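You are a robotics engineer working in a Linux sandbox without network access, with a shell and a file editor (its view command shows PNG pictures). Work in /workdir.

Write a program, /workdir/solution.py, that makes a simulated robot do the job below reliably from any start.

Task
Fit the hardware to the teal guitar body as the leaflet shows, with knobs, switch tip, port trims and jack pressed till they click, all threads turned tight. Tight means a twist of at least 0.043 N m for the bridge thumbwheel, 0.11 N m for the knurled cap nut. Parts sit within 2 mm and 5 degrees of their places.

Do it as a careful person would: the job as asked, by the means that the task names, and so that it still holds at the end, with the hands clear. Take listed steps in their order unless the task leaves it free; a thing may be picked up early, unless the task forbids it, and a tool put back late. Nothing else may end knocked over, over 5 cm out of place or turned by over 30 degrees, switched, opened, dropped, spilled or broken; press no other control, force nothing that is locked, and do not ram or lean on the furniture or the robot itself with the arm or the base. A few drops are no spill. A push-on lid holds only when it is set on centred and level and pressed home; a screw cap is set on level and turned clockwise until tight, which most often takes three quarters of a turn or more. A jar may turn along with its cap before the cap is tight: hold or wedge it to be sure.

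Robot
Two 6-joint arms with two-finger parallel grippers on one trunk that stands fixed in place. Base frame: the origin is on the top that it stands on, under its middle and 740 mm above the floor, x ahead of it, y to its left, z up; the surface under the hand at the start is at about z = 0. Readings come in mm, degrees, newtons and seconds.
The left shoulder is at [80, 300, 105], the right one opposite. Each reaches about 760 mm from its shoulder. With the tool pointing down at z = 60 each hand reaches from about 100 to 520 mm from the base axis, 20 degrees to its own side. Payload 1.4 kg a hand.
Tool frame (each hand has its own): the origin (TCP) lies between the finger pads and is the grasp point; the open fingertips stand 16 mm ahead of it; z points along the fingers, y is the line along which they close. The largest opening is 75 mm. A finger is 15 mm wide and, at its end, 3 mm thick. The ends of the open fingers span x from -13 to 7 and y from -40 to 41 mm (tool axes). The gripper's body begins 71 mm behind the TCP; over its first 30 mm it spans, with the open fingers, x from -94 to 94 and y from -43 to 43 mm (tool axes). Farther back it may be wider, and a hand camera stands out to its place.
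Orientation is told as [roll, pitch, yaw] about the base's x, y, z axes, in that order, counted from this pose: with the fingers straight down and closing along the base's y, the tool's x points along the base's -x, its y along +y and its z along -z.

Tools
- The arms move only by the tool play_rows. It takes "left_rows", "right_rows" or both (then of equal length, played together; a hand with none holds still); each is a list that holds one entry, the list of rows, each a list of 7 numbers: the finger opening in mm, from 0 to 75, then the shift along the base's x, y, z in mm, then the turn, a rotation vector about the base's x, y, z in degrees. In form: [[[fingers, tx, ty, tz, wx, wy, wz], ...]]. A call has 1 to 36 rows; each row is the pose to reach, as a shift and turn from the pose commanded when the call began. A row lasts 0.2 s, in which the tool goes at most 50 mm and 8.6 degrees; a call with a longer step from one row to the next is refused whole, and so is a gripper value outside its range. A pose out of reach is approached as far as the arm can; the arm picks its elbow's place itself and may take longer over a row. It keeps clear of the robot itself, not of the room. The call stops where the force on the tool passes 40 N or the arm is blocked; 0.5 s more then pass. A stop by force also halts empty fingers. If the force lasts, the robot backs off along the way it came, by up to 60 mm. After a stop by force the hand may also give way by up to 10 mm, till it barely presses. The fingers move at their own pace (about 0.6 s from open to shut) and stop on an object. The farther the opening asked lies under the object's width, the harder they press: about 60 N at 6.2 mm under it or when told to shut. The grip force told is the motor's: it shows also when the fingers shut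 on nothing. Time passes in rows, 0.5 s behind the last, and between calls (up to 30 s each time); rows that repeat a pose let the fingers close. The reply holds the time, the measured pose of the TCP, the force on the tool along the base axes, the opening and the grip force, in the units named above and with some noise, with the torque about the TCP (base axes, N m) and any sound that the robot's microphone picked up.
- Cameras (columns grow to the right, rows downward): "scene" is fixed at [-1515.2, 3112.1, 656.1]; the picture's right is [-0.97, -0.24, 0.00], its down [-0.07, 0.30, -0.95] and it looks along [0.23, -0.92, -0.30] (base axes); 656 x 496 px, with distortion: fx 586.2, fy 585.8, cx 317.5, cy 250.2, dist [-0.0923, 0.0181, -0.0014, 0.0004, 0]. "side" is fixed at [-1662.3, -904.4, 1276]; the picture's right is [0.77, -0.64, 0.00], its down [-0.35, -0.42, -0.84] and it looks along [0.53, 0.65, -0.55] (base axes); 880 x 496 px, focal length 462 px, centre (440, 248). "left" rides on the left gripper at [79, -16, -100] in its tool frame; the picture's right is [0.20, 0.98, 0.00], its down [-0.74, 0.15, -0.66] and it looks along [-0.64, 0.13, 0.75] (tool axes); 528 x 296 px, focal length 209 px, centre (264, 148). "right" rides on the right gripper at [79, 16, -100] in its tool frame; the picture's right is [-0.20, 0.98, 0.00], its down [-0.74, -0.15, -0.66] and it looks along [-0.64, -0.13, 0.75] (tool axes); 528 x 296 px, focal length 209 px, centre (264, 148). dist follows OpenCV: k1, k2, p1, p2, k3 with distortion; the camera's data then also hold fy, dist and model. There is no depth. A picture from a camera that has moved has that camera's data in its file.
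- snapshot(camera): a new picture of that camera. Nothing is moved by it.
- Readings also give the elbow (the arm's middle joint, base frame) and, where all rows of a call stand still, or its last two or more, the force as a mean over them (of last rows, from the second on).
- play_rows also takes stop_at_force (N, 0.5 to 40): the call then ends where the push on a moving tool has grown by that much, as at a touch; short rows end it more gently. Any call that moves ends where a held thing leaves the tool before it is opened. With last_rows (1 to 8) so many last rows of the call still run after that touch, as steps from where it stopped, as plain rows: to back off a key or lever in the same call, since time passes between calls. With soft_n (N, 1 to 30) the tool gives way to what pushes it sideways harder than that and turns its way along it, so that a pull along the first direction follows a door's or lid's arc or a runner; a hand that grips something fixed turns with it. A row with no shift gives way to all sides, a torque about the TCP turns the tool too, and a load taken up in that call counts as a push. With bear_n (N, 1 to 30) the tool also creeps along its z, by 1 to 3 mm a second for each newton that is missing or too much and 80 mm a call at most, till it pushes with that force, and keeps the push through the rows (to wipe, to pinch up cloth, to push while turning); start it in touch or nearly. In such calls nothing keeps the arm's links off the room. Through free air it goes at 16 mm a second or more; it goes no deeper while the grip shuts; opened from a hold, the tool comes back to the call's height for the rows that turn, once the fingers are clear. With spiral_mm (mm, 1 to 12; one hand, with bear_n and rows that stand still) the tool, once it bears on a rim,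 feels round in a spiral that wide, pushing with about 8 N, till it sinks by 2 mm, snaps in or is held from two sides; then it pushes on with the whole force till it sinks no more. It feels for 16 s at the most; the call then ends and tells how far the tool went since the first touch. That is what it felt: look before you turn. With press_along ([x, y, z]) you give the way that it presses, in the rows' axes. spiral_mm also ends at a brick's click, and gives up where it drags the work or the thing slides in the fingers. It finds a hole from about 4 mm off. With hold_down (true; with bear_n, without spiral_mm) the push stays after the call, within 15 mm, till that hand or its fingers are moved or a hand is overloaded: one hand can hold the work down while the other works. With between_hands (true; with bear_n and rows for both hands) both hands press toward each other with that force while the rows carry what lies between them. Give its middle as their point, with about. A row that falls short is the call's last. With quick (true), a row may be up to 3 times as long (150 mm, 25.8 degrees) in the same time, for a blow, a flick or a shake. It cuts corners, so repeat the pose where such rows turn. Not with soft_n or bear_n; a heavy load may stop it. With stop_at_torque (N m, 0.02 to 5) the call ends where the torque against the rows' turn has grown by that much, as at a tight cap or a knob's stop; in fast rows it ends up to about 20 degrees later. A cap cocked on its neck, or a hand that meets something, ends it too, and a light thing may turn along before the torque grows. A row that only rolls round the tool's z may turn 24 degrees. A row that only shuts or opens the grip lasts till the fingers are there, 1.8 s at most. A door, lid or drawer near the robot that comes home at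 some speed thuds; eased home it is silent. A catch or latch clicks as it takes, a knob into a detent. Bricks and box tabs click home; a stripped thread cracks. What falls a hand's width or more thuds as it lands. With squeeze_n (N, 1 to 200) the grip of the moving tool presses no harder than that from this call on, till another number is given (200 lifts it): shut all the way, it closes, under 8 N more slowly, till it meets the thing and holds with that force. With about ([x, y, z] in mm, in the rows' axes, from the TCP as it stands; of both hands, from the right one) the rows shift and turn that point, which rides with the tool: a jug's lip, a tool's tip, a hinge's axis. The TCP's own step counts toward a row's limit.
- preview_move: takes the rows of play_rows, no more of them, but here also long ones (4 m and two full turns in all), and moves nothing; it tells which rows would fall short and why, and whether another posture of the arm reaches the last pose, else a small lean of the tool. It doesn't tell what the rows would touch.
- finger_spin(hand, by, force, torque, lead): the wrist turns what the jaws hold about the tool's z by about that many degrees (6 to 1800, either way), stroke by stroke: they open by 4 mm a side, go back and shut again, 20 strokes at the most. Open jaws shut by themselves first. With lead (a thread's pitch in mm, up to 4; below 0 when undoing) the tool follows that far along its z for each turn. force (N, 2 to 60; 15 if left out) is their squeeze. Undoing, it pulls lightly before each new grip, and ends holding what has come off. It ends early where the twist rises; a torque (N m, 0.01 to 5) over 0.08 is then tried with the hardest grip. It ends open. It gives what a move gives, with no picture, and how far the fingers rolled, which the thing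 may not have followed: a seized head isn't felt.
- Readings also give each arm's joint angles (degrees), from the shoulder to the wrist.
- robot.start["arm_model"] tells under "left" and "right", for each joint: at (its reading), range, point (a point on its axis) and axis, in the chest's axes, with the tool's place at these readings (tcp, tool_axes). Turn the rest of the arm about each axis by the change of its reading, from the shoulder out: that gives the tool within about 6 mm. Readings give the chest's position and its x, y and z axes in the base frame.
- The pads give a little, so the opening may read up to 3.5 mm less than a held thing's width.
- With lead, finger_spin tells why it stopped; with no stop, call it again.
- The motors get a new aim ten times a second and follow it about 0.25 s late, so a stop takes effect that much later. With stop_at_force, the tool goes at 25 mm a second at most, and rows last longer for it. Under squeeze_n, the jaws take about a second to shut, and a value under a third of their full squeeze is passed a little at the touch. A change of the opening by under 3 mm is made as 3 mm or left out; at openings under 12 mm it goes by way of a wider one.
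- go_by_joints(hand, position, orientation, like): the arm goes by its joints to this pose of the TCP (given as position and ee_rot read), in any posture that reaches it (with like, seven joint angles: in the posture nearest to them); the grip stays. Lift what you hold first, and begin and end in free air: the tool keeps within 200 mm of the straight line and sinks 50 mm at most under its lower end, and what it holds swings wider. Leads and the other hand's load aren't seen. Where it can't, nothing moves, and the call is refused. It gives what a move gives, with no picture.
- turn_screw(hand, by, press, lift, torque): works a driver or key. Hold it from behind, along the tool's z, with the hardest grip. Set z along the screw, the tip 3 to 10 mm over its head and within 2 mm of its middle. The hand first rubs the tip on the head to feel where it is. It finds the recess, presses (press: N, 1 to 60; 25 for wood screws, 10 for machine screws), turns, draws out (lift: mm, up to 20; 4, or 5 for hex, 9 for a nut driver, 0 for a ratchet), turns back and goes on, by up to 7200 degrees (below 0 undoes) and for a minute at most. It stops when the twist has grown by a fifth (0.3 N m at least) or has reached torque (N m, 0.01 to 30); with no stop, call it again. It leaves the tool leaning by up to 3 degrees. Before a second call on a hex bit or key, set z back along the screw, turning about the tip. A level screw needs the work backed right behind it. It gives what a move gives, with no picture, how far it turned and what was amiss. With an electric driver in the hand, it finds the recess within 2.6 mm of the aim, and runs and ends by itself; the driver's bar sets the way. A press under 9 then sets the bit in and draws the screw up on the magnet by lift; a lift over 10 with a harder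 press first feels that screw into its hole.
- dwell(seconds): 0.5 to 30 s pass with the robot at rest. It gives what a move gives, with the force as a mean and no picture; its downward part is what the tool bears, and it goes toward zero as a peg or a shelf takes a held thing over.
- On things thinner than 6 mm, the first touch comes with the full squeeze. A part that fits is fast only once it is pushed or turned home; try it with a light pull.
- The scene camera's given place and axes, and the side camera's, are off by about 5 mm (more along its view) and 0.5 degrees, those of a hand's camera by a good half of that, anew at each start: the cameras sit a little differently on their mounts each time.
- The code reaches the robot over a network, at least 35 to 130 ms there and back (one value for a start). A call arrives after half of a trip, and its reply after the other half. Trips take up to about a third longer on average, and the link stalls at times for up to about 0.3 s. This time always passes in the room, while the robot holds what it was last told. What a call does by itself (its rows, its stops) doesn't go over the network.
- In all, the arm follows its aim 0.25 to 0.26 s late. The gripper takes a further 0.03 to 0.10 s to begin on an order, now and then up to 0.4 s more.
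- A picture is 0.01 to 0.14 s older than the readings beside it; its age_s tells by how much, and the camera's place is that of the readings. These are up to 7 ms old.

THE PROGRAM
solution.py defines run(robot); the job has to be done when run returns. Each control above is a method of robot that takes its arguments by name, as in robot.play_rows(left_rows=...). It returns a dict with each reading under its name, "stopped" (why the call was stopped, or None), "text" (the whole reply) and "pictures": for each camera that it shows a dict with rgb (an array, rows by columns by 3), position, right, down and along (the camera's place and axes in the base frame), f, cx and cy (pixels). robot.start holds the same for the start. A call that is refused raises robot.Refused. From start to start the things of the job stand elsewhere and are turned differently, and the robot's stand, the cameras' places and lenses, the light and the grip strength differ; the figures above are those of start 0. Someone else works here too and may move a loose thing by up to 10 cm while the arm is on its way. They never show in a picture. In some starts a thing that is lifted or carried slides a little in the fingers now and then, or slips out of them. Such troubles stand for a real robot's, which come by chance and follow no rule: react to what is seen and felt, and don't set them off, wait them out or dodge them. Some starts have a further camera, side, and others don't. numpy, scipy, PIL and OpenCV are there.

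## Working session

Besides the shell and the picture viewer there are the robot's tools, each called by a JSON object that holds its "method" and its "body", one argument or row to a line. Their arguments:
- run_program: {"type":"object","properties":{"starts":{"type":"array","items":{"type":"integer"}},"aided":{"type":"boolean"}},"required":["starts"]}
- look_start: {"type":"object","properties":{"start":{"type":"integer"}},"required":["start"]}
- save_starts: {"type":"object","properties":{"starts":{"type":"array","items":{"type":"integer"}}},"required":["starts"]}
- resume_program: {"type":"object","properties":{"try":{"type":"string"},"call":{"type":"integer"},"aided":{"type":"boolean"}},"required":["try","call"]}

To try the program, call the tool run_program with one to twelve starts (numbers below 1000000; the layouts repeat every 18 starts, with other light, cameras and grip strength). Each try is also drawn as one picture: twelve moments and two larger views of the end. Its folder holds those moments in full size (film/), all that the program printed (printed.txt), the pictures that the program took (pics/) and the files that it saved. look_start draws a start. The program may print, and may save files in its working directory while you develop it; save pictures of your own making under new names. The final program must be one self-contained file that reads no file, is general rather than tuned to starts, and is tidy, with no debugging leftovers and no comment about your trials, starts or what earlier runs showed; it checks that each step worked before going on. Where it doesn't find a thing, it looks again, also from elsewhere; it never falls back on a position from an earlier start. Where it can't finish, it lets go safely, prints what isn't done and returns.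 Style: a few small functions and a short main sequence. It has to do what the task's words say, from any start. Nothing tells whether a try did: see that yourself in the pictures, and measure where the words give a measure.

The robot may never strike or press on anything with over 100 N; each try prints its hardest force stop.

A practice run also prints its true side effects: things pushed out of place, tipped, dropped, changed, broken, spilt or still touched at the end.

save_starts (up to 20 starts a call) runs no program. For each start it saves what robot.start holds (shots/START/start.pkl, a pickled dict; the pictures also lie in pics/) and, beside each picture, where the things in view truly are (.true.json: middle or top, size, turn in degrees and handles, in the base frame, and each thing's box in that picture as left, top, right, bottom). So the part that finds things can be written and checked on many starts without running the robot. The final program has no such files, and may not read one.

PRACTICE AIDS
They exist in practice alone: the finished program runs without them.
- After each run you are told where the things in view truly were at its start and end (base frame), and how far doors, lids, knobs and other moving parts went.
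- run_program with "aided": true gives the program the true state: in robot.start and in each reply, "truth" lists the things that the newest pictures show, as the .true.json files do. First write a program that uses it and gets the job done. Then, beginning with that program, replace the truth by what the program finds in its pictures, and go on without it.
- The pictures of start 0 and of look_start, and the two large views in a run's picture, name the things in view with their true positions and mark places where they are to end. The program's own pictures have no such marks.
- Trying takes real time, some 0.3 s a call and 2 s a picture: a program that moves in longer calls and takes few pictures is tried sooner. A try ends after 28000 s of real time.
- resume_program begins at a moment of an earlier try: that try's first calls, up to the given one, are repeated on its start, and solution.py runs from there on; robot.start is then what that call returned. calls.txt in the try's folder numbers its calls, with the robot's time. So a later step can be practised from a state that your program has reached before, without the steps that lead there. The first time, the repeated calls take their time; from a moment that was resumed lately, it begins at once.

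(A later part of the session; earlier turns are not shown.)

```bash
cd /workdir; cat src/p8a_plan.py src/p9_main.py
```

```text
# ------------------------------------------------------------------------------------ planning

TILTS = (0, 7, 14, 21, 28, 34, 39, 43, 47, 50, 54, -10, -20, -28, -35, -41)
SKEWS = (15, -15, 28, -28, 38, -38, 50, -50, 62, -62)   # closing fingers turn a flat-sided part by this much
NO_WAY = 1e6


def turned(T, turns):
    return np.array([T @ flat(yaw=yaw) for yaw in np.arange(turns) * 360 / turns])


def opened(width, by):
    return np.minimum(width + by, 75)


def holds_of(grips, lying=np.eye(4), skew=0):
    """The ways to hold a resting part: its poses in the tool's frame, its widths there, and their costs."""
    rows = [(inv(aimed(grip.point, grip.heading + skew, tilt) @ flat(-np.clip(tilt / 4, -4, 4.5), 0, -FINGERTIP)) @ lying,
             grip.width, grip.cost) for grip in grips for tilt in TILTS]
    return [np.array(column) for column in zip(*rows)]


def costs_at(arm, terrain, tools, gaps, headroom):
    """How hard it is for an arm to be at each of these poses, and above them, with the fingers at these openings."""
    joints, higher = (arm.gauge.joints_for(flat(z=z) @ tools) for z in (0, headroom))
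    room, lean = np.minimum(arm.gauge.room(joints), arm.gauge.room(higher)), 180 - tilt_of(tools)
    fingers, palm, aloof = arm.clearances(terrain, joints, gaps, loaded=False)
    snug = terrain.clearance(carry(tools, finger_points(gaps[-1] + 6)[::2]), Terrain.NARROW) < -1.5
    return (0.3 * lean + 0.02 * lean ** 2 + 70 * ramp(room, 18, 0) ** 2 + 30 * snug + 40 * ramp(palm, 25, 0)
            + 150 * ramp(aloof, 28, -2) ** 2 + sum(80 * np.exp(-(norm(joints - goal) / 20) ** 2) for goal in arm.shunned)
            + NO_WAY * ((room < 1.5) | (fingers < -1.5) | (palm < 3) | (aloof < -2)))


def costs_of(arm, terrain, parts, holds, widths, opens, headroom=12):
    """The costs of having a part at each of these poses in each of these holds, with the fingers opened by so much."""
    tools = parts[:, None] @ inv(holds)
    costs = np.full(tools.shape[:2], NO_WAY)
    likely = (tilt_of(tools) > 118) & (abs(tools[..., 2, 1]) < 0.2) & (room_in(solve_joints(inv(arm.gauge.base) @ tools)) > 1)
    for width in set(widths):
        if (index := likely & (widths == width)).any():
            costs[index] = costs_at(arm, terrain, tools[index], opened(width, np.array(opens)), headroom)
    return costs


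def slant_of(arm, parts, holds):
    """How flatly the hand's camera looks at a held part: run over drop."""
    rays = (parts[:, None] @ inv(holds) @ arm.gauge.mount - parts[:, None])[..., :3, 3]
    return norm(rays[..., :2]) / np.maximum(rays[..., 2], 20)


def free_stops(terrain, rest):
    """Poses in which a part could rest on the bench with room for the fingers, in all turns at each spot."""
    spots = raised_to(grid(np.arange(60, 500, 36), np.arange(-720, 721, 36)), 0)
    around = raised_to(grid(*[np.linspace(-1, 1, 7)] * 2), 0)
    around = around[norm(around) < 1.1] * (rest.kind.radius + 14)
    spots = spots[terrain.clearance(spots[:, None] + around, Terrain.WIDE) > -0.5]
    spots = spots[np.random.default_rng(0).permutation(len(spots))[:110]]
    return np.concatenate([turned(flat(*spot), ROUND) @ rest.pose for spot in spots])


@dataclass
class Plan:
    """A move of a thing by an arm: the open tool's pose in the thing's frame, the load, and where that goes."""
    cost: float
    arm: Arm
    thing: Thing
    stance: np.ndarray
    gap: float
    load: Load
    target: np.ndarray = None
    direct: bool = False

    def to(self, targets, costs, direct):
        return replace(self, cost=self.cost + costs.min(), target=targets[costs.argmin()], direct=direct)


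def plans_to_take(arm, terrain, thing, skews=()):
    """For each hold the easiest way to take a thing in it, as yet with nowhere to go."""
    rest, doubt, options = thing.rest, 200 * ramp(thing.place.merit, 0.3, 0.1), []
    sources = turned(thing.pose @ inv(rest.pose), rest.turns) @ rest.pose
    holds, widths, extras = holds_of(rest.grips, rest.pose)
    for skew in (0, *skews):
        loose, by = holds_of(rest.grips, rest.pose, skew)[0], 75 if skew else 13
        slewing = 80 + 2 * abs(skew) + 2 * widths * abs(np.tan(np.radians(skew))) if skew else 0
        costs, gaps = costs_of(arm, terrain, sources, loose, widths, [by]) + extras + slewing + doubt, opened(widths, by)
        stances = inv(thing.pose) @ sources[costs.argmin(0)] @ inv(loose)
        options.append([Plan(cost, arm, thing, stance, gap, Load(rest, hold, width))
                        for cost, stance, gap, hold, width in zip(costs.min(0), stances, gaps, holds, widths)])
    return [min(plans, key=lambda plan: plan.cost) for plans in zip(*options)]


def plans_by_stops(terrains, things, puts):
    """Moves to spots from where a part is brought on more easily; puts holds each arm's costs of that for each hold."""
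    rest = things[0].rest
    stops, (holds, widths, extras) = free_stops([*terrains.values()][0], rest), holds_of(rest.grips, rest.pose)

    @cache
    def at_stops(arm, index):
        return costs_of(arm, terrains[arm], stops, holds[[index]], widths[[index]], [13])[:, 0]

    onward = np.min([at_stops(arm, index) + extras[index] + costs[index]
                     for arm, costs in puts.items() for index in np.argsort(costs)[:12]], 0)
    onward = np.tile(onward.reshape(-1, rest.turns, ROUND // rest.turns).min(1), rest.turns).ravel()
    onward += 60 + 25 * ramp(stops[:, 0, 3], 150, 60)
    for arm, terrain in terrains.items():
        for thing in things:
            takes = plans_to_take(arm, terrain, thing, SKEWS * (rest.turns == 2))
            yield from (takes[index].to(stops, at_stops(arm, index) + onward, False)
                        for index in np.argsort([plan.cost for plan in takes])[:16] if takes[index].cost < NO_WAY)


def plan_move(cell, things, goals, headroom, any_grip=False):
    """The easiest move that takes one of these parts, which rest alike, to one of the goals or else on the way there."""
    holds, widths, extras = holds_of(things[0].rest.grips, things[0].rest.pose)
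    terrains = {arm: cell.terrain(arm) for arm in cell.arms}
    barred = NO_WAY * (extras >= OFF_CENTRE) * (not any_grip)
    puts = {arm: 1.5 * costs_of(arm, terrains[arm], goals, holds, widths, (4, 9), headroom) + barred
            + 35 * np.maximum(slant_of(arm, goals, holds) - 0.84, 0) for arm in cell.arms}
    plans = [plan.to(goals, costs, True) for arm in cell.arms for thing in things
             for plan, costs in zip(plans_to_take(arm, terrains[arm], thing), puts[arm].T)]
    if min(plan.cost for plan in plans) > 110:
        plans += plans_by_stops(terrains, things, {arm: costs.min(0) for arm, costs in puts.items()})
    return min(plans, key=lambda plan: plan.cost)


def cost_to_take(cell, thing):
    return min(plan.cost for arm in cell.arms for plan in plans_to_take(arm, cell.terrain(arm), thing))


PULL, RAKE_HEIGHT = 80, 9


def plan_rake(cell, thing):
    """The move of a pickup ring to round a small part, such that a pull along the ring brings that within reach."""
    inset, terrain = 29 - thing.kind.radius, cell.scene.terrain()
    lane = np.vstack([grid(np.linspace(-23, 23, 6), np.arange(-45 - PULL, -5, 8)), grid((-23, 23), (0, 20, 45))])
    goals = [turned(way @ flat(y=-inset, z=RAKE_HEIGHT), 2) for way in turned(thing.pose, ROUND)
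             if terrain.clearance(carry(way @ flat(y=-inset), raised_to(lane, RAKE_HEIGHT)), Terrain.NARROW) > 3
             and cost_to_take(cell, *things_at(thing.rest, way @ flat(y=5 - PULL))) < 150]
    plan = goals and plan_move(cell, cell.scene.loose(RING), np.concatenate(goals), 25, any_grip=True)
    if not plan or plan.cost >= NO_WAY:
        raise Trouble(f'a {thing.kind.name} is out of reach')
    return plan


def plan_aside(cell, arm):
    """A near pose on the bench in which the held part can be put down."""
    terrain = cell.terrain(arm)
    stops = free_stops(terrain, arm.load.rest)
    costs = costs_of(arm, terrain, stops, arm.load.hold[None], np.array([arm.load.width]), [13])[:, 0]
    return stops[np.argmin(costs + 0.1 * norm(stops[:, :3, 3] - arm.part[:3, 3]))]


STRIDE = 4   # degrees between neighbouring stances


def stances(cell, T, grip, by):
    """For each arm and tilt: the tool's poses for a grip, clockwise round the upright axis of T, and their costs."""
    holds, widths, _ = holds_of([grip])
    parts = turned(T, 360 // STRIDE)[::-1]
    for arm in cell.arms:
        costs = costs_of(arm, cell.terrain(arm), parts, holds, widths, [by])
        yield from ((arm, parts @ inv(hold), column) for hold, column in zip(holds, costs.T))


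def plan_tap(cell, top):
    """The arm and the tool's pose with which the shut fingers best press on a point."""
    arm, tools, costs = min(stances(cell, top, Grip((0, 0, 1), 0, 0), 0), key=lambda stance: stance[2].min())
    if costs.min() >= NO_WAY:
        raise Trouble('there is no room to press')
    return arm, tools[costs.argmin()]


def plan_stroke(cell, thing):
    """The arm and the row of tool poses that make the longest easy stroke on a nut."""
    runs = []
    for arm, tools, costs in stances(cell, thing.pose, thing.kind.grips[0], 9):
        for first in range(len(costs)):
            index = np.arange(first, first + 200 // STRIDE) % len(costs)
            index = index[:np.argmax(np.r_[costs[index], NO_WAY] > 150)]
            runs.append((np.sum(1 / (1 + costs[index] / 60)), arm, tools[index]))
    _, arm, tools = max(runs, key=lambda run: run[0])
    if len(tools) < 5:
        raise Trouble(f'there is no room to turn the {thing.kind.name}')
    return arm, tools


# ------------------------------------------------------------------------------------ the job

PICKUP_SEATS = [Seat(kind, None, flat(*at, -10, 90), 10, 2.5, Fitting) for kind, at in zip((BLACK, SILVER), CAVITIES)]
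PANEL_SEAT = Seat(PANEL, None, flat(*SLOT, -18), 18, 2.5, Fitting)
SEATS = [
    *PICKUP_SEATS,
    *[Seat(RING, seat, flat(z=10), seat.kind.height - 10, 2.5, Fitting) for seat in PICKUP_SEATS],
    Seat(TAILPIECE, None, flat(0, STUDS[0][1], 3.3, 90), 16.7, 2.5, Fitting),
    *[Seat(NUT, None, flat(*at, 11.2), 8.8, 7.4, Thread) for at in STUDS],
    *[Seat(WHEEL, None, flat(*at, 2.2), 17.8, 5.5, Thread) for at in POSTS],
    Seat(BRIDGE, None, flat(0, POSTS[0][1], 7.8, 90), 12.2, 2.5, Fitting),
    PANEL_SEAT,
    Seat(TIP, PANEL_SEAT, flat(*LEVER, 28), 9, 6.3, PushFit),
    *[Seat(KNOB, PANEL_SEAT, flat(*at, 22.3), 12.4, 9.4, PushFit) for at in SHAFTS],
    Seat(JACK, None, flat(*JACK_HOLE, -21), 21, 14, PushFit, 6),
    Seat(LARGE_TRIM, None, flat(*LARGE_PORT, -12), 12, 9, PushFit, 5),
    *[Seat(SMALL_TRIM, None, flat(*at, -12), 12, 9, PushFit, 5) for at in SMALL_PORTS]]


def run(robot):
    cell, unsure = Cell(robot), []
    try:
        cell.survey()
        gather(cell)
        for seat in SEATS:
            if not fit_part(cell, seat):
                unsure.append(seat.kind.name)
    except Trouble as trouble:
        print(f'Stopped: {trouble}.')
    for arm in cell.arms:
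        free_hand(cell, arm)
        with suppress(Trouble):
            cell.park(arm)
    undone = [seat.kind.name for seat in SEATS if seat not in cell.fitted]
    print(f"Not fitted: {', '.join(undone) or 'nothing'}. Fitted but not confirmed: {', '.join(unsure) or 'nothing'}.")
```

```bash
cd /workdir; cat src/p8b_skills.py
```

```text
# ------------------------------------------------------------------------------------ looking closely

def see_load(arm, view):
    """Learns from a picture how the part sits in the fingers; once that was felt, only a clear slip counts."""
    model, frame = [(arm.load.kind.shape, arm.part)], arm.tool @ flat(z=10)
    firm = (0.01,) * 6 if arm.load.felt else (1.5, 0.4, 0.15, 0.3, 0.3, 0.5)
    match = fit(view, model, frame, firm, (3, 2, 1.5, 1.5))
    note('load', arm.load.felt, match.support, match.count, twist(inv(frame) @ match.move @ frame))  # dev
    slides = 0.3, [flat(z=-drop) for drop in (0, 4)]
    swings = 6, [frame @ pose(turn=(0, angle, 0)) @ inv(frame) for angle in (0, 8, -8)]
    for swing, starts in (slides, swings) if arm.load.kind.radius > 12 else (slides,):
        slip = max((fit(view, model, frame, (3, 0.4, 3, swing / 8, swing, swing / 8), (6, 4, 3, 2, 1.5), start)
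                    for start in starts), key=lambda slip: slip.support)
        shown = norm(np.subtract(*[view.project(carry(found.move @ arm.part, arm.load.kind.points)) for found in (slip, match)]))
        if slip.support > max(1.15 * match.support + 0.04, 0.4) and shown.mean() > 1.2:
            note('SLIP', match.support, slip.support, twist(inv(frame) @ slip.move @ frame))  # dev
            match, arm.load.felt = slip, False
    if match.support > 0.3:
        arm.load.hold = inv(arm.tool) @ match.move @ arm.part


def locate(cell, view, thing):
    """Finds how a mounted part lies in the play of its seat."""
    over = [other for other in cell.scene.group(thing.place) if other.kind is not BODY and other.pose[2, 3] > thing.pose[2, 3] + 1]
    match = fit(view.behind(model_of(over)), model_of([thing]), thing.pose, (0.7, 0.7, 0.01, 0.01, 0.01, 0.7), (3, 2, 1.5, 1.5))
    note('locate', thing.kind.name, match.support, match.count, step_to(thing.pose, match.move @ thing.pose))  # dev
    if match.support > 0.35 and match.count > 40:
        thing.offset = inv(thing.place.pose) @ match.move @ thing.pose


def focus(cell, arm, thing, point):
    """Looks closely at a thing; from then on the arm's poses near a point count from what the picture shows."""
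    for again in (False, True):
        view = cell.look(arm)[0] if again else arm.view()
        own = cell.scene.without(view, thing.place)
        if arm.load:
            see_load(arm, view)
            own = own.behind([(arm.load.kind.shape, arm.part)])
        spread = (1.5, 1.5, 1, 0.2, 0.2, 0.3) if thing.rest is None else (3, 3, 0.4, 0.12, 0.12, 1)
        match = fit(own, model_of(cell.scene.group(thing.place)), flat(*point), spread, (5, 3, 2, 1.5))
        note('focus', match.support, match.count, step_to(flat(*point), match.move @ flat(*point)))  # dev
        if match.support > 0.35:
            arm.correction = inv(match.move) @ arm.correction
            own.camera = view.camera = arm.camera
            dump(cell, arm, view)  # dev
            return own
    raise Trouble(f'the {thing.kind.name} is not where it was')


# ------------------------------------------------------------------------------------ handling

SQUEEZE = 60


def approach(cell, arm, thing, stance, gap):
    """Brings the empty hand to just above a thing; stance is the tool's pose on it, in the thing's frame."""
    def above(height):
        return arm.gauge.frames(arm.above(arm.gauge.joints_for(thing.pose @ stance), height))[-1, 0]

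    arm.opening, planned = gap, thing.pose
    top = carry(planned, thing.kind.points)[:, 2].max() + 5 - carry(planned @ stance, finger_points(0))[:, 2].min()
    cell.travel(arm, arm.gauge.joints_for(above(top + 38))[0])
    _, seen = cell.look(arm)
    if thing.rest and not (thing.place in seen and thing in cell.scene.things):
        cell.scene.remove(cell.scene.group(thing.place))
        raise Trouble(f'the {thing.kind.name} is gone')
    if norm(step_to(planned, thing.pose)[:3]) > 14:
        raise Trouble(f'the {thing.kind.name} was moved')
    if thing.rest and min(arm.clearances(cell.terrain(arm), arm.gauge.joints_for(thing.pose @ stance), gap - 4)[:2]) < -2.5:
        raise Trouble(f'something is in the way of the {thing.kind.name}')
    arm.check(arm.reach(above(top)))
    focus(cell, arm, thing, thing.pose[:3, 3])
    arm.settle(above(top), 1.3)


def grasp(arm, kind, width):
    arm.grip(0, squeeze_n=SQUEEZE)
    note('gripped', arm.gap, width, arm.force)  # dev
    if not width - 4 < arm.gap < width + 1.5:
        raise Trouble(f'the fingers did not close well on the {kind.name}')


def pick(cell, plan):
    arm, thing, stance, load = plan.arm, plan.thing, plan.stance, plan.load
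    approach(cell, arm, thing, stance, plan.gap)
    arm.check(arm.reach(thing.pose @ stance, 5))
    arm.settle(thing.pose @ stance, 1, 2)
    note('at grasp', step_to(arm.tool, thing.pose @ stance))  # dev
    hold = inv(arm.tool) @ thing.pose @ stance @ load.hold
    hold[1, 3] = load.hold[1, 3]
    cell.scene.remove([thing])
    grasp(arm, thing.kind, load.width)
    cell.scene.take(thing)
    arm.load = Load(load.rest, hold, load.width)
    arm.lift(45)


def release(arm):
    load, arm.load = arm.load, None
    arm.grip(opened(load.width, 9), squeeze_n=200)


def put_down(cell, arm, target):
    rest = arm.load.rest
    cell.travel(arm, arm.above(arm.gauge.joints_for(target @ inv(arm.load.hold)), 40))
    see_load(arm, cell.look(arm)[0])
    arm.check(arm.reach(flat(z=4) @ target @ inv(arm.load.hold)))
    arm.rise(arm.push(12) - 1)
    level = arm.part @ inv(rest.pose)
    note('put down', level[:3, 3], tilt_of(level), arm.force)  # dev
    release(arm)
    cell.scene.things += things_at(rest, flat(*level[:2, 3], 0, yaw_of(level)))
    arm.lift(50)


def free_hand(cell, arm):
    """After a mishap: puts aside what the hand still holds, and takes it up and away."""
    if arm.load and arm.gap < arm.load.width - 4:
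        arm.load = None
    elif not arm.load and arm.opening == 0 and arm.gap > 3:
        arm.grip(opened(arm.gap, 9), squeeze_n=200)
    for _ in range(3):
        with suppress(Trouble):
            if arm not in cell.parked and min(arm.clearances(cell.terrain(arm), arm.joints, arm.gap)[:2]) < 25:
                arm.lift(35)
            if arm.load:
                put_down(cell, arm, plan_aside(cell, arm))
            return
    if arm.load:
        release(arm)


def recover(cell, trouble):
    print(f'Mishap: {trouble}.')
    for arm in cell.arms:
        free_hand(cell, arm)


def rake(cell, arm, thing, target):
    """Sets the held ring round a thing, pulls it along and puts it aside."""
    def tool_at(height):
        return pose(thing.pose[:3, 3] + (0, 0, height)) @ offset @ inv(arm.load.hold)

    offset = pose(-thing.pose[:3, 3]) @ target
    pull = np.r_[offset[:2, 3], 0] * PULL / norm(offset[:2, 3])
    cell.travel(arm, arm.above(arm.gauge.joints_for(tool_at(0)), 35))
    cell.look(arm)
    for height in (thing.kind.height - 4, 0):
        focus(cell, arm, thing, thing.pose[:3, 3])
        arm.settle(tool_at(height), 1, 3)
    note('RAKE', step_to(tool_at(0), arm.tool), pull)  # dev
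    cell.scene.remove([thing])
    cell.scene.things += things_at(thing.rest, pose(0.93 * pull) @ thing.pose)
    for share in (1, -0.05):
        arm.check(arm.reach(pose(share * pull) @ arm.tool, 6))
    arm.lift(45)
    cell.look(arm)
    put_down(cell, arm, plan_aside(cell, arm))


def gather(cell):
    """Rakes in the small parts that lie where no hand can go, while there still is a loose ring to do that with."""
    for _ in range(6):
        stranded = [thing for kind in (KNOB, SMALL_TRIM) for thing in cell.scene.loose(kind) if cost_to_take(cell, thing) >= NO_WAY]
        if not stranded:
            return
        try:
            cell.search(RING, cell.body.pose)
            plan = plan_rake(cell, stranded[0])
            note('PLAN', 'rake', plan.arm.name, plan.cost, plan.direct, 180 - tilt_of(plan.target @ inv(plan.load.hold)), plan.thing.pose[:2, 3], plan.target[:3, 3])  # dev
            pick(cell, plan)
            if plan.direct:
                rake(cell, plan.arm, stranded[0], plan.target)
            else:
                put_down(cell, plan.arm, plan.target)
        except Trouble as trouble:
            recover(cell, trouble)
            cell.look_around(stranded[0].pose, 130)


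def inspect(cell, arm, thing):
    """Looks at a mounted part from where the hand is; tells whether it shows, and is down in its seat."""
    view = focus(cell, arm, cell.body, thing.pose[:3, 3])
    match = fit(view, model_of([thing]), thing.pose, (0.5, 0.5, 4, 4, 4, 0.7), (7, 5, 3, 2, 1.5))
    high = np.max(carry(match.move @ thing.pose, thing.kind.points)[:, 2] - carry(thing.pose, thing.kind.points)[:, 2])
    note('INSPECT', thing.kind.name, match.support, match.count, high, step_to(thing.pose, match.move @ thing.pose))  # dev
    if high < 2.5:
        locate(cell, view, thing)
    return match.support > 0.3 and high < 3.5


def tap(cell, thing, most):
    """Presses on a mounted part with the shut fingers; gives the arm."""
    top = thing.pose @ flat(z=thing.kind.height)
    arm, tool = plan_tap(cell, top)
    stance = inv(thing.pose) @ flat(z=8) @ tool
    note('TAP', thing.kind.name, arm.name, 180 - tilt_of(tool))  # dev
    approach(cell, arm, thing, stance, 0)
    arm.settle(flat(z=3) @ thing.pose @ stance, 0.8, 2)
    arm.rise(arm.push(16) - 1)
    arm.press(top[:3, 3], most)
    arm.lift(30)
    return arm


# ------------------------------------------------------------------------------------ fitting

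@dataclass(eq=False)
class Seat:
    """Where a part goes on its host, and by which sort of fitting.

    In mm above that, it meets the host at entry, is surely in below inside, and is let go at release.
    """
    kind: Kind
    host: 'Seat'
    offset: np.ndarray
    entry: float
    inside: float
    fitting: type
    release: float = 0


class Fitting:
    """The work on a part that only has to rest in its seat; offset is the seat as that part has to be turned."""

    def __init__(self, cell, arm, seat, host, offset):
        self.cell, self.arm, self.seat, self.host, self.offset = cell, arm, seat, host, offset
        self.rim, self.lag, self.tries, self.thing = seat.entry, 0, iter(range(18)), None
        self.clicks = cell.clicks

    @property
    def goal(self):
        return self.host.pose @ self.offset

    @property
    def height(self):
        return self.arm.part[2, 3] - self.goal[2, 3]

    @property
    def to_go(self):
        """The height of the part above its seat, counted from where the rim was felt."""
        return self.height - self.rim + self.seat.entry

    @property
    def clicked(self):
        return self.cell.clicks > self.clicks

    def tool_at(self, shift):
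        return pose(shift) @ self.goal @ inv(self.arm.load.hold)

    def focus(self):
        view = focus(self.cell, self.arm, self.host, self.goal[:3, 3])
        if self.host.kind is not BODY:
            locate(self.cell, view, self.host)

    def arrive(self):
        arm = self.arm
        self.cell.travel(arm, arm.above(arm.gauge.joints_for(self.tool_at((0, 0, self.seat.entry))), 30))
        self.cell.look(arm)
        self.focus()

    def lower(self, aside, start, floor):
        """Lines the part up at a height, by pictures, and lowers it lightly till it is held up."""
        for _ in range(2):
            self.arm.settle(self.tool_at((*aside, start)), 0.6, 2)
            self.focus()
            miss = step_to(self.arm.tool, self.tool_at((*aside, start)))
            note('line', miss)  # dev
            if norm(miss * (1, 1, 0.2, 0.5, 0.5, 0.7)) < 0.45:
                break
        else:
            self.arm.settle(self.tool_at((*aside, start)), 0.45, 1)
        self.lag = self.arm.push(self.height - floor)
        self.focus()

    def ease(self, height):
        """Takes the command back to this height above where the part is."""
        self.arm.rise(self.lag + height)
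        self.lag = max(-height, 0)

    def feel_rim(self):
        """Rests the part beside its seat: the rim's height shows how far from the camera the part is."""
        arm, kind = self.arm, self.seat.kind
        across = (arm.tool[:2, 1] if kind.turns == ROUND else self.goal[:2, 0])
        self.lower(across / norm(across) * min(4.3, 0.62 * kind.points[:, 0].max()), self.seat.entry + 6, self.seat.entry - 6)
        error, ray = self.height - self.seat.entry, arm.part[:3, 3] - arm.camera[:3, 3]
        ray /= norm(ray)
        note('PROBE', kind.name, error, ray, step_to(self.goal, arm.part), arm.force)  # dev
        if abs(error) < 5:
            arm.load.hold = inv(arm.tool) @ pose(-error * ray * ray[2] / (ray[2] ** 2 + 0.035)) @ arm.part
            self.rim = self.height
        arm.load.felt = True
        self.ease(self.seat.entry + 3 - self.height)

    def wiggle(self, size):
        """Rocks a part that hangs halfway in, under a light push, so that it slides off what holds it up."""
        self.ease(-1.8)
        before, phase = self.height, np.linspace(0, 2 * np.pi, 31)[1:]
        sway = size * np.c_[np.sin(5 * phase), np.sin(2 * phase), np.zeros(30)] @ self.goal[:3, :3].T
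        self.arm.check(self.arm.play(np.c_[sway, np.zeros((30, 2)), 0.3 * size * np.sin(3 * phase)]))
        self.lag = self.arm.push(self.height - self.seat.release + 3, self.lag + self.height - before)
        self.focus()
        note('WIGGLE', size, before, self.height, step_to(self.goal, self.arm.part))  # dev

    def next_aim(self, misses):
        """Where the seat most likely is after the aims and tool poses that missed it, less how the hand strays."""
        spots = raised_to(grid(*[np.linspace(-3, 3, 25)] * 2), 0)
        chances, stray = (1 + norm(spots / (0.6, 0.9, 1)) ** 2) ** -2.5, np.zeros(2)
        spots = carry(flat(yaw=yaw_of(self.arm.camera)), spots)[:, :2]
        for aim, tool in misses:
            landed = step_to(self.goal, self.goal @ tool @ self.arm.load.hold)[:2]
            chances *= 1 - 0.8 * np.exp(-(norm(spots - landed) / 0.7) ** 2)
            stray += (landed - aim).clip(-2, 2) / (len(misses) + 1)
        return spots[cv2.GaussianBlur(chances.reshape(25, 25), (0, 0), 1.6).argmax()] - stray

    def insert(self):
        """Feels the part into its seat: where it is held up, it is lifted and tried a little beside."""
        arm, seat, misses = self.arm, self.seat, []
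        for count in self.tries:
            if count:
                self.ease(self.rim + 3 - self.height)
            if count % 6 == 0 or not arm.load.felt:
                misses *= arm.load.felt
                self.feel_rim()
            aim = self.next_aim(misses)
            self.lower(aim, self.rim + 3, seat.release - 3)
            misses.append((aim, inv(self.goal) @ arm.tool))
            note('TRY', seat.kind.name, count, aim, step_to(self.goal, arm.part), self.rim, arm.force)  # dev
            for size in (3, 5):
                if seat.inside <= self.to_go < seat.entry - 3 and not self.clicked:
                    self.wiggle(size)
            if self.to_go < seat.inside or self.clicked:
                return
        raise Trouble(f'the {seat.kind.name} did not go in')

    def set_in(self):
        self.insert()
        self.ease(-1)

    def let_go(self):
        """Leaves the part in its seat, as a thing on the body."""
        kind, level = self.seat.kind, BODY_TOP - self.goal[2, 3]
        self.thing = Thing(kind, self.host.place, inv(self.host.place.pose) @ self.goal, None,
                           sunk(kind.shape, level) if level > 0 else kind.shape)
        release(self.arm)
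        self.cell.scene.things.append(self.thing)
        self.cell.fitted[self.seat] = self.thing
        self.arm.lift(32)

    def secure(self):
        """Makes sure of the part once it is let go; tells whether that is confirmed."""
        if inspect(self.cell, self.arm, self.thing):
            return True
        self.cell.look_at(self.arm, near(self.thing.pose, 50))
        if not inspect(self.cell, self.arm, self.thing):
            self.arm = tap(self.cell, self.thing, 10)
        return inspect(self.cell, self.arm, self.thing)


class PushFit(Fitting):
    """A part that clicks home: it is pressed in the grip where the fingers have room for that, else with their tips."""

    def set_in(self):
        super().set_in()
        while not (self.seat.release or self.clicked):
            self.arm.press(self.arm.part[:3, 3], 22)
            self.lag = 0
            self.focus()
            note('PRESSED', self.to_go, self.clicked)  # dev
            if self.clicked or self.to_go < 3.5:
                break
            super().set_in()

    def secure(self):
        for most in (27, 32):
            inspect(self.cell, self.arm, self.thing)
            if self.clicked:
                return True
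            self.arm = tap(self.cell, self.thing, most)
        return inspect(self.cell, self.arm, self.thing) or self.clicked


class Thread(Fitting):
    """A nut: so many turns take it down its thread of 1 mm pitch, and it is ended with this twist."""
    NUTS = {NUT: (6.2, 0.155), WHEEL: (3, 0.1)}
    turned = 0

    def set_in(self):
        """Sets the nut on and gives it a first turn, as far as the arm has room."""
        self.insert()
        self.ease(-2)
        arm, axis = self.arm, flat(*self.goal[:3, 3])
        tools = np.array([axis @ flat(yaw=-angle) @ inv(axis) @ arm.tool for angle in range(0, 121, STRIDE)])
        joints = arm.gauge.joints_for(inv(arm.correction) @ tools)
        fingers, palm, _ = arm.clearances(self.cell.terrain(arm), joints, arm.load.width + 9, loaded=False)
        count = np.argmin(np.r_[(arm.gauge.room(joints) > 4) & (fingers > -1.5) & (palm > 5), False])
        if count > 2:
            arm.check(arm.pass_through(tools[1:count]))
            self.turned = (count - 1) * STRIDE / 360

    def secure(self):
        """Turns the nut down, stroke by stroke, till it resists twice in a row."""
        cell, thing, (turns, torque) = self.cell, self.thing, self.NUTS[self.seat.kind]
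        arm, tools = plan_stroke(cell, thing)
        note('RANGE', arm.name, self.turned * 360, len(tools) * STRIDE, 180 - tilt_of(tools[0]))  # dev
        tools, width, reached, tight = inv(thing.pose) @ tools, thing.kind.grips[0].width, 0, 0
        approach(cell, arm, thing, flat(z=turns) @ tools[0], opened(width, 9))
        for _ in range(int(2 * turns * 360 / STRIDE / len(tools)) + 4):
            stroke = flat(z=max(turns - self.turned, 0)) @ thing.pose @ tools
            if reached > 1:
                arm.check(arm.pass_through(flat(z=3) @ stroke[reached - 1::-1]))
            arm.settle(stroke[0], 0.9, 3)
            grasp(arm, thing.kind, width)
            free = arm.moment[2]
            stopped = arm.pass_through(stroke[1:], stop_at_torque=torque)['stopped']
            reached = np.argmin(norm(twist(inv(stroke) @ arm.tool)))
            self.turned += reached * STRIDE / 360
            tight = (tight + 1) * (self.turned > 0.7 * turns and bool(stopped or arm.moment[2] - free > torque))
            note('STROKE', self.turned * 360, free, arm.moment[2], arm.gap, arm.force, stopped, tight)  # dev
            arm.grip(opened(width, 9))
            if tight == 2:
                break
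        arm.lift(32)
        inspect(cell, arm, thing)
        return tight == 2


def fetch(cell, seat, host, lost):
    """Plans the next move of a part for a seat; where none is known, it is sought, first where it was lost."""
    for _ in range(2):
        cell.search(seat.kind, lost)
        goals, loose = turned(flat(z=seat.release) @ host.pose @ seat.offset, seat.kind.turns), cell.scene.loose(seat.kind)
        plan = min((plan_move(cell, [thing for thing in loose if thing.rest is rest], goals, seat.entry - seat.release + 16)
                    for rest in dict.fromkeys(thing.rest for thing in loose)), key=lambda plan: plan.cost)
        note('PLAN', seat.kind.name, plan.arm.name, plan.cost, plan.direct, 180 - tilt_of(plan.thing.pose @ plan.stance), 180 - tilt_of(plan.target @ inv(plan.load.hold)), plan.thing.pose[:2, 3], plan.gap)  # dev
        if plan.cost < NO_WAY:
            return plan
        cell.look_around(plan.thing.pose, 130)
    raise Trouble(f'the {seat.kind.name} is out of reach')


def bring(cell, seat):
    """Brings a part to its seat, trying again after a mishap; gives the fitting."""
    host, lost = cell.fitted.get(seat.host, cell.body), cell.body.pose
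    for _ in range(12):
        plan = fetch(cell, seat, host, lost)
        fitting = seat.fitting(cell, plan.arm, seat, host, flat(z=-seat.release) @ inv(host.pose) @ plan.target)
        try:
            pick(cell, plan)
            if plan.direct:
                fitting.arrive()
                fitting.set_in()
                fitting.let_go()
            else:
                put_down(cell, plan.arm, plan.target)
        except Trouble as trouble:
            lost = plan.arm.tool
            recover(cell, trouble)
        if seat in cell.fitted:
            return fitting
    raise Trouble(f'the {seat.kind.name} could not be fitted')


def fit_part(cell, seat):
    """Fits a part; tells whether it is confirmed to be fast."""
    fitting = bring(cell, seat)
    for _ in range(3):
        try:
            return fitting.secure()
        except Trouble as trouble:
            recover(cell, trouble)
    return False
```

```bash
cd /workdir; cat src/p6_arm.py src/p7_cell.py
```

```text
# ------------------------------------------------------------------------------------ the arms

SOFTNESS = np.array([0.13, 0.13, 0.13, 3.3, 3.3, 3.3])   # degrees that each joint yields to 1 N m
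UNREAD_FLEX = 0.15                                       # mm that the tool seems to sink under 1 N
LIFTS = np.outer((0, 5, 10, 16, 24, 35, 50), (0, -1, 0, 0, 0, 0))
SWERVES = np.random.default_rng(0).normal((0, -20, 0, 0, 0, 0), (20, 20, 25, 25, 20, 30), (200, 6))
DETOURS = [*LIFTS, *sorted(SWERVES, key=norm)]           # how far the joints leave the straight way at its middle
ALONG = np.linspace(0, 1, 80)
BENT = np.maximum(LOWEST, (-180, -180, 27, -180, -180, -180))   # the lower limits, with the elbow never straight


# The robot's left half, as its controller keeps off it: boxes with a round margin.
TRUNK = [((61, 208, 15), (61, 392, 15), 49), ((60, 300, 0), (60, 300, 129), 60),
         ((0, 0, 0), (0, 0, 900), 31), ((0, 0, 6), (0, 0, 6), 57)]


def off_trunk(points):
    """How far each set of points is from the robot's trunk."""
    points = np.where([0, 1, 0], abs(points), points)
    return np.min([norm(points - points.clip(least, most)).min(-1) - margin for least, most, margin in TRUNK], 0)


def read_pose(reply, name):
    T = flat(*reply[name + '_position'])
    T[:3, :3] = Rotation.from_euler('xyz', reply[name + '_ee_rot'], degrees=True).as_matrix()
    return T @ DOWN


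def camera_pose(picture):
    T = flat(*picture['position'])
    T[:3, :3] = Rotation.from_matrix(np.array([picture[axis] for axis in ('right', 'down', 'along')]).T).as_matrix()
    return T


@dataclass
class Load:
    """A part taken up from a rest; hold is its pose in the tool's frame, felt tells if a touch has confirmed that."""
    rest: Rest
    hold: np.ndarray
    width: float
    felt: bool = False

    @property
    def kind(self):
        return self.rest.kind


class Arm:
    """One arm. All poses that it takes and gives are true ones, as far as the gauge and the last look tell."""

    def __init__(self, robot, name):
        self.robot, self.name, self.side = robot, name, 1 if name == 'left' else -1
        mount = inv(read_pose(robot.start, name)) @ camera_pose(robot.start['pictures'][name])
        self.gauge = Gauge(SHOULDERS[name], mount)
        self.joints, self.ways, self.correction = np.zeros(6), np.zeros(6), np.eye(4)
        self.opening, self.load, self.clicks, self.cast = 75, None, 0, np.array([4.75, 0, 0])
        self.last_goal, self.shunned = np.zeros(6), []
        self.take(robot.start)

    def take(self, reply):
        self.reading, self.gap = read_pose(reply, self.name), reply[self.name + '_finger_gap']
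        self.force, self.moment = np.array(reply[self.name + '_ft_force']), np.array(reply[self.name + '_moment'])
        self.clicks += any(sound in str(reply.get('heard')) for sound in ('snap', 'click'))
        self.went_by(solve_joints(inv(self.gauge.shoulder) @ self.reading))

    def went_by(self, joints):
        """Follows which side of its play each joint is on."""
        self.ways, self.joints = np.clip(self.ways + (joints - self.joints) / 0.12, -1, 1), joints

    @property
    def tool(self):
        return self.correction @ self.gauge.frames(self.joints, self.ways)[-1, 0]

    @property
    def camera(self):
        return self.tool @ self.gauge.mount

    @property
    def part(self):
        return self.tool @ self.load.hold

    def view(self):
        """A new picture, with the hand itself left out."""
        view = View(self.robot.snapshot(camera=self.name)['pictures'][self.name], self.camera)
        if len(self.gauge.finger_sightings) < 8 and not self.load:
            self.see_fingers(view)
        view = view.behind([(hand_shape(self.gap), self.tool)], 2 if self.gauge.finger_sightings else 8)
        self.cast = view.balance(self.cast)
        return view

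    def see_fingers(self, view):
        """Learns how the camera sits on the hand."""
        model = [(hand_shape(self.gap), self.tool)]
        match = fit(view, model, view.camera, (3, 3, 5, 0.3, 0.3, 0.3), (9, 6, 4, 3, 2, 1.5))
        note('fingers', match.support, match.count, twist(inv(view.camera) @ match.move @ view.camera))  # dev
        if match.support > 0.5:
            self.gauge.finger_sightings.append((inv(match.move @ self.tool) @ view.camera, self.gauge.weight(match)))
            if not self.gauge.sightings:
                adjust([self.gauge], 3)
            view.camera = self.camera

    def play(self, steps, **options):
        """Plays shifts and turns from where the tool is; gives the reply."""
        rows = [[float(self.opening), *map(float, step)] for step in steps]
        try:
            reply = self.robot.play_rows(**{self.name + '_rows': [rows]}, **options)
        except self.robot.Refused as refusal:
            raise Trouble(f'a move was refused: {refusal}') from refusal
        self.take(reply)
        return reply

    def steps_by(self, path):
        return [step_to(self.reading, T) for T in self.gauge.shoulder @ chain(path)[-1]]

    def joints_for(self, tools):
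        """The readings at which the tool will have these poses when it comes straight from here."""
        tools = inv(self.correction) @ tools
        ways = np.clip(self.ways + (self.gauge.joints_for(tools, self.ways) - self.joints) / 0.12, -1, 1)
        return self.gauge.joints_for(tools, ways)

    def reach(self, tool, pace=12, **options):
        """Goes straight to a pose, by pace mm a row; gives the reply."""
        joints = self.joints_for(tool)
        if self.gauge.room(joints)[0] < 0:
            raise Trouble('a pose is out of reach')
        step = self.steps_by(joints)[0]
        count = int(min(max(norm(step[:3]) / pace, norm(step[3:]) / 5), 34)) + 1
        return self.play([step * min(k / count, 1) for k in range(1, count + 2)], **options)

    def rise(self, height):
        """Moves the command straight up or down, also while the tool presses on something."""
        self.check(self.reach(flat(z=height) @ self.tool, 6))

    def push(self, distance, lag=0, give=3.3):
        """Lowers the tool by distance, or until its lag behind the command has grown to give; gives the lag."""
        end = self.tool[2, 3] - distance
        while (left := self.tool[2, 3] - end) > 0.5 and lag < give - 0.7:
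            step = max(min(left + 0.4, give - lag), 1.5)
            lag += step - self.tool[2, 3]
            self.rise(-step)
            lag = max(lag + self.tool[2, 3], -1)
            note('push', step, 'left', self.tool[2, 3] - end, 'lag', lag, self.force)  # dev
        return lag

    def strained(self, tool, point, force):
        """The command under which the tool, held up in a pose, presses straight down at a point with a force."""
        joints = self.gauge.joints_for(inv(self.correction) @ tool, self.ways)[0]
        frames = self.gauge.frames(joints)[:6, 0]
        axes = np.einsum('jab,jb->ja', frames[:, :3, :3], AXES)
        joints = joints + SOFTNESS * (np.cross(point - frames[:, :3, 3], (0, 0, -force / 1000)) * axes).sum(1)
        return self.gauge.shoulder @ chain(joints)[-1][0]

    def press(self, point, most):
        """Presses down at a point, harder where nothing gives, up to a force or a click; then eases off."""
        start, clicks, force, command = self.tool, self.clicks, 7, self.reading

        def aim(height, push):
            target = self.strained(flat(z=self.tool[2, 3] - start[2, 3] + height) @ start, point, push)
            self.check(self.play([step_to(command, target) * share for share in (0.3, 0.6, 0.9, 1, 1)]))
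            return target

        for _ in range(14):
            height = self.tool[2, 3]
            command = aim(-0.7, force)
            stalled = height - self.tool[2, 3] < 1.4
            note('press', force, self.tool[2, 3] - start[2, 3], step_to(start, self.tool)[:2], self.force, self.clicks - clicks)  # dev
            if self.clicks > clicks or self.force[2] > 33 or stalled and force >= most:
                break
            force += 5 * stalled
        aim(1 + UNREAD_FLEX * force, 0)

    def settle(self, tool, tolerance=0.5, tries=5):
        """Goes to a pose and corrects till it is there."""
        size = np.inf
        for _ in range(tries):
            miss = step_to(self.tool, tool)
            before, size = size, norm(miss * (1, 1, 0.6, 0.8, 0.8, 0.8))
            if size < tolerance:
                break
            if size > max(4, 0.75 * before):
                raise Trouble(f'the {self.name} hand is held up')
            self.check(self.reach(stepped(self.tool, miss * (1 if size > 2 else 0.7))))

    def grip(self, opening, **options):
        self.opening = opening
        return self.play([np.zeros(6)], **options)

    def check(self, reply):
        if 'out of reach' in reply['text']:
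            self.shunned.append(self.last_goal)
            raise Trouble(f'the {self.name} arm fell short')
        if reply['stopped']:
            raise Trouble(f"the {self.name} arm was stopped: {reply['stopped']}")
        if self.load and self.gap < self.load.width - 4:
            raise Trouble(f'the {self.load.kind.name} slipped out')

    def above(self, joints, height):
        """The posture higher up: straight up where the arm can, else by its shoulder."""
        joints = np.ravel(joints)
        tool = self.gauge.frames(joints)[-1, 0]
        straight = self.gauge.joints_for(flat(z=height) @ tool)[0]
        lift = np.degrees(height / norm(tool[:2, 3] - self.gauge.shoulder[:2, 3]))
        return straight if self.gauge.room(straight) > 2 else joints - (0, lift, 0, 0, 0, 0)

    def clearances(self, terrain, joints, gaps, margin=Terrain.NARROW, loaded=True):
        """For each posture: how high the fingers with their load, and the rest of the arm, are above the terrain,
        and how far the hand is from the trunk."""
        frames, read = self.gauge.frames(joints), self.gauge.shoulder @ chain(joints)[-1]
        fingers, palm = finger_points(*np.ravel(gaps)), palm_points(-16 * self.side)
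        aloof = off_trunk(read[:, None, :3, 3]) - 100
        close = read[aloof < 130]
        aloof[aloof < 130] = np.minimum(off_trunk(carry(close, fingers[::7])), off_trunk(carry(close, palm)) + 3)
        if self.load and loaded:
            fingers = np.vstack([fingers, carry(self.load.hold, self.load.kind.points[::3])])
        links = np.concatenate([carry(frames[2], np.linspace(0, (245, 0, 60), 7)), carry(frames[4], [(0, 0, 0)])], 1)
        return (terrain.clearance(carry(frames[-1], fingers), margin),
                np.minimum(terrain.clearance(carry(frames[-1], palm), Terrain.WIDE),
                           terrain.clearance(links, Terrain.VERY_WIDE) - 40), aloof)

    def ways_to(self, goal):
        """Rows of joint angles that lead to a goal, each with the size of its detour; the straighter ones first."""
        ends, offsets = np.array([self.joints, goal]), self.gauge.state[0]
        least = np.minimum(np.maximum(BENT, LOWEST - offsets) + 3, ends.min(0))
        most = np.maximum(np.minimum(HIGHEST, HIGHEST - offsets) - 3, ends.max(0))
        for detour in DETOURS:
            share = ALONG ** 2 * (3 - 2 * ALONG) if detour.any() else ALONG
            arch = np.minimum(1.2 * np.sin(np.pi * ALONG), 1)
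            path = np.clip(self.joints + np.outer(share, goal - self.joints) + np.outer(arch, detour), least, most)
            if chain(path * (0, 1, 1, 1, 1, 1))[4][8:-8, 0, 3].min() > 40:
                yield path, norm(detour)

    def path_to(self, terrain, goal, margin=25):
        """A way by the joints that keeps clear of everything, with no more of a detour than it needs."""
        best, lowest = None, np.inf
        for path, detour in self.ways_to(goal):
            clear = np.min(self.clearances(terrain, path, max(self.gap, self.opening), Terrain.WIDE), 0)
            needed = np.minimum(margin, np.minimum(clear[0] + 150 * ALONG, clear[-1] + 150 * (1 - ALONG)) - 4)
            lack = np.maximum(needed - clear, 0).sum()
            if clear.min() > min(clear[0] - 4, clear[-1] - 4, 8) and lack + 0.3 * detour < lowest:
                best, lowest = path, lack + 0.3 * detour
            if lack == 0:
                break
        if best is None:
            self.shunned.append(goal)
            raise Trouble('no free way was found')
        return best

    def follow(self, path, **options):
        """Moves along rows of joint angles, or till it is stopped; gives the last reply."""
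        tools = chain(path)[-1]
        steps = twist(inv(tools[:-1]) @ tools[1:])
        rows = np.r_[0, np.cumsum(np.maximum(norm(steps[:, :3]) / 36, norm(steps[:, 3:]) / 6.8) + 1e-6)]
        count = int(rows[-1]) + 3
        at = np.interp(np.arange(1, count + 1), [0, 2, count - 2, count], [0, 1, rows[-1] - 1, rows[-1]]
                       if count > 4 else np.array([0, 2, count - 2, count]) * rows[-1] / count)
        path = np.array([np.interp(at, rows, column) for column in path.T]).T
        for part in np.array_split(path, count // 23 + 1):
            steps = self.steps_by(part)
            for joints in part[:-1]:
                self.went_by(joints)
            reply = self.play(steps + steps[-1:], **options)
            if reply['stopped'] or 'out of reach' in reply['text']:
                break
        return reply

    def travel(self, terrain, goal):
        self.correction, self.last_goal = np.eye(4), goal
        self.check(self.follow(self.path_to(terrain, goal)))

    def pass_through(self, tools, **options):
        """Moves through a row of poses near the place last looked at; gives the last reply."""
        return self.follow(np.array([self.joints, *self.gauge.joints_for(inv(self.correction) @ tools, self.ways)]), **options)

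    def lift(self, height):
        self.check(self.reach(self.correction @ self.gauge.frames(self.above(self.joints, height))[-1, 0]))

    def outlines(self):
        """The arm as solids that the other one has to keep off."""
        frames = self.gauge.frames(self.joints)[:, 0]
        box = grid(*[(-45, 45)] * 3)
        return [carry(frames[-1], np.vstack([palm_points(0), finger_points(75)])),
                *[np.vstack([a[:3, 3] + box, b[:3, 3] + box]) for a, b in zip(frames[1:4], frames[2:5])]]


# ------------------------------------------------------------------------------------ looking around

SURVEY_CELLS = raised_to(grid(np.arange(40, 720, 25), np.arange(-1000, 1001, 25)), 10)


def near(T, radius):
    return ramp(norm(SURVEY_CELLS[:, :2] - T[:2, 3]), radius + 25, radius - 25)


def outlooks(arm, count=900):
    """Tool poses from which to look around, how well each shows each cell of the bench, and how fresh it is."""
    random, tools, covers = np.random.default_rng(0), [], []
    view = View(arm.robot.start['pictures'][arm.name], arm.gauge.mount).behind([(hand_shape(12), np.eye(4))], 14)
    while len(tools) < count:
        swing, radius, z, turn, tilt, bank = random.uniform((-70, 200, 120, -100, -35, -25), (100, 520, 260, 100, 30, 25))
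        base = arm.gauge.shoulder @ flat(yaw=swing * arm.side)
        tool = aimed((*carry(base, (radius, 0, 0))[:2], z), swing * arm.side + turn, tilt, bank)
        if room_in(solve_joints(inv(arm.gauge.shoulder) @ tool)) > 8:
            view.camera = tool @ arm.gauge.mount
            rays = SURVEY_CELLS - view.camera[:3, 3]
            shown = view.shows(view.project(SURVEY_CELLS), 22) & (view.depth(SURVEY_CELLS) > 50)
            tools.append(tool)
            covers.append(shown * ramp(norm(rays), 540, 260) * ramp(-rays[:, 2] / norm(rays), 0.3, 0.6))
    return np.array(tools), np.array(covers, np.float32), np.ones(count)


class Cell:
    """Both arms and what they know of the bench. One arm works at a time, the other is parked."""

    def __init__(self, robot):
        self.arms = [Arm(robot, name) for name in SHOULDERS]
        self.scene = Scene([arm.gauge for arm in self.arms])
        self.outlooks = {arm: outlooks(arm) for arm in self.arms}
        self.unseen, self.parked, self.fitted = np.ones(len(SURVEY_CELLS)), set(), {}

    @property
    def body(self):
        return self.scene.find(BODY)[0]

    @property
    def clicks(self):
        return sum(arm.clicks for arm in self.arms)

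    def terrain(self, arm):
        """What an arm has to keep clear of, with the other one where it is parked."""
        return self.scene.terrain([solid for other in self.parked - {arm} for solid in other.outlines()])

    def park(self, arm):
        if arm not in self.parked:
            arm.travel(self.terrain(arm), np.array([100 * arm.side, 0, 90, 70, 0, 0]))
            self.parked.add(arm)

    def travel(self, arm, joints):
        for other in self.arms:
            if other is not arm:
                self.park(other)
        self.parked.discard(arm)
        arm.travel(self.terrain(arm), joints)

    def look(self, arm):
        """Takes a picture and learns all that it shows; gives the view and the places seen."""
        arm.correction = np.eye(4)
        view = arm.view()
        around = view.behind([(arm.load.kind.shape, arm.part)], 5) if arm.load else view
        seen = self.scene.update(arm, around)
        view.camera = arm.camera
        note('look', arm.name, arm.joints, arm.gauge.camera_doubt(arm.joints), len(seen))  # dev
        dump(self, arm, view)  # dev
        return view, seen

    def look_out(self, arm, worth, least=0):
        """Looks from an outlook that is near and worth much, and more than least; gives the view."""
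        tools, covers, fresh = self.outlooks[arm]
        joints, worth = arm.gauge.joints_for(tools), worth * fresh
        order = np.argsort(-worth * np.sqrt(arm.gauge.camera_doubt(joints)[1]) / (200 + norm(joints - arm.joints)))[:200]
        clear = np.min(arm.clearances(self.terrain(arm), joints[order], 75, Terrain.WIDE), 0)
        for best in order[(clear > 55) & (arm.gauge.room(joints[order]) > 3) & (worth[order] > least)][:5]:
            fresh[best] *= 0.2
            try:
                arm.opening = arm.opening if arm.load else 75 if len(arm.gauge.finger_sightings) < 4 else 12
                self.travel(arm, joints[best])
            except Trouble:
                continue
            view, _ = self.look(arm)
            self.unseen *= 1 - 0.95 * covers[best]
            return view
        return None

    def look_at(self, arm, wanted, least=0):
        return self.look_out(arm, self.outlooks[arm][1] @ wanted, least)

    def find_body(self):
        teal = np.zeros(len(SURVEY_CELLS))
        for arm in [self.arms[k // 3 % 2] for k in range(18)]:
            view = self.look_at(arm, (self.unseen + 0.1) * (SURVEY_CELLS[:, 0] > 150) + 20 * teal)
            if self.scene.find(BODY):
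                return arm
            if view:
                pixels = view.project(SURVEY_CELLS)
                teal = np.where(view.shows(pixels), view.at(view.teal(), pixels), teal)
        raise Trouble('the guitar body was not found')

    def sweep(self, arm, wanted, least, done=lambda: False):
        """Looks over those of the wanted cells that were not seen lately."""
        for _ in range(14):
            if done() or not self.look_at(arm, self.unseen * wanted, least):
                break

    def study_islands(self, done, around, radius):
        """Looks at each unexplained patch within a radius so that all of it is in the picture."""
        tried = np.zeros((0, 2))
        while not done() and len(tried) < 16:
            choices = []
            for island in self.scene.islands():
                tries = (norm(tried - island.mean(0)) < 50).sum()
                wanted = (norm(SURVEY_CELLS[:, None, :2] - island).min(1) < 20) & (near(around, radius + 40) > 0)
                for arm in self.arms if tries < 3 and wanted.any() else []:
                    worth = self.outlooks[arm][1][:, wanted].min(1)
                    urge = worth.max() * min(len(island), 12) * 0.3 ** tries * (1 if arm in self.parked else 2)
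                    choices.append((urge, arm, worth, island.mean(0)))
            if not choices:
                break
            _, arm, worth, middle = max(choices, key=lambda choice: choice[0])
            note('island', middle, worth.max())  # dev
            tried = np.vstack([tried, middle])
            self.look_out(arm, worth ** 2)

    def survey(self):
        """Finds the body, gauges each arm by it, and looks the bench over."""
        first = self.find_body()
        self.unseen[:] = 1
        for arm in sorted(self.arms, key=lambda arm: arm is not first):
            for _ in range(10):
                if sum(sighting[0] is self.body.place for sighting in arm.gauge.sightings) < 5:
                    self.look_at(arm, near(self.body.pose, 130))
            self.sweep(arm, near(self.body.pose, 680) * (0.2 + 0.8 * (SURVEY_CELLS[:, 1] * arm.side > 0)), 5)
        self.study_islands(lambda: not any(map(self.scene.lacking, STOCK)), self.body.pose, 900)

    def look_around(self, around, radius, done=lambda: False):
        """Looks anew at the bench within a radius of a pose, and at its unexplained patches."""
        self.unseen[:] = 1
        for arm in sorted(self.arms, key=lambda arm: (arm in self.parked, -arm.side * around[1, 3])):
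            self.sweep(arm, near(around, radius), 4, done)
        self.study_islands(done, around, radius)

    def search(self, kind, around):
        """Makes sure that a loose thing of a kind is known: if none is, looks in ever wider circles around a pose."""
        for radius in (130, 330, 1500):
            if not self.scene.loose(kind):
                self.look_around(around, radius, lambda: bool(self.scene.loose(kind)))
        if not self.scene.loose(kind):
            raise Trouble(f'no {kind.name} was found')
```

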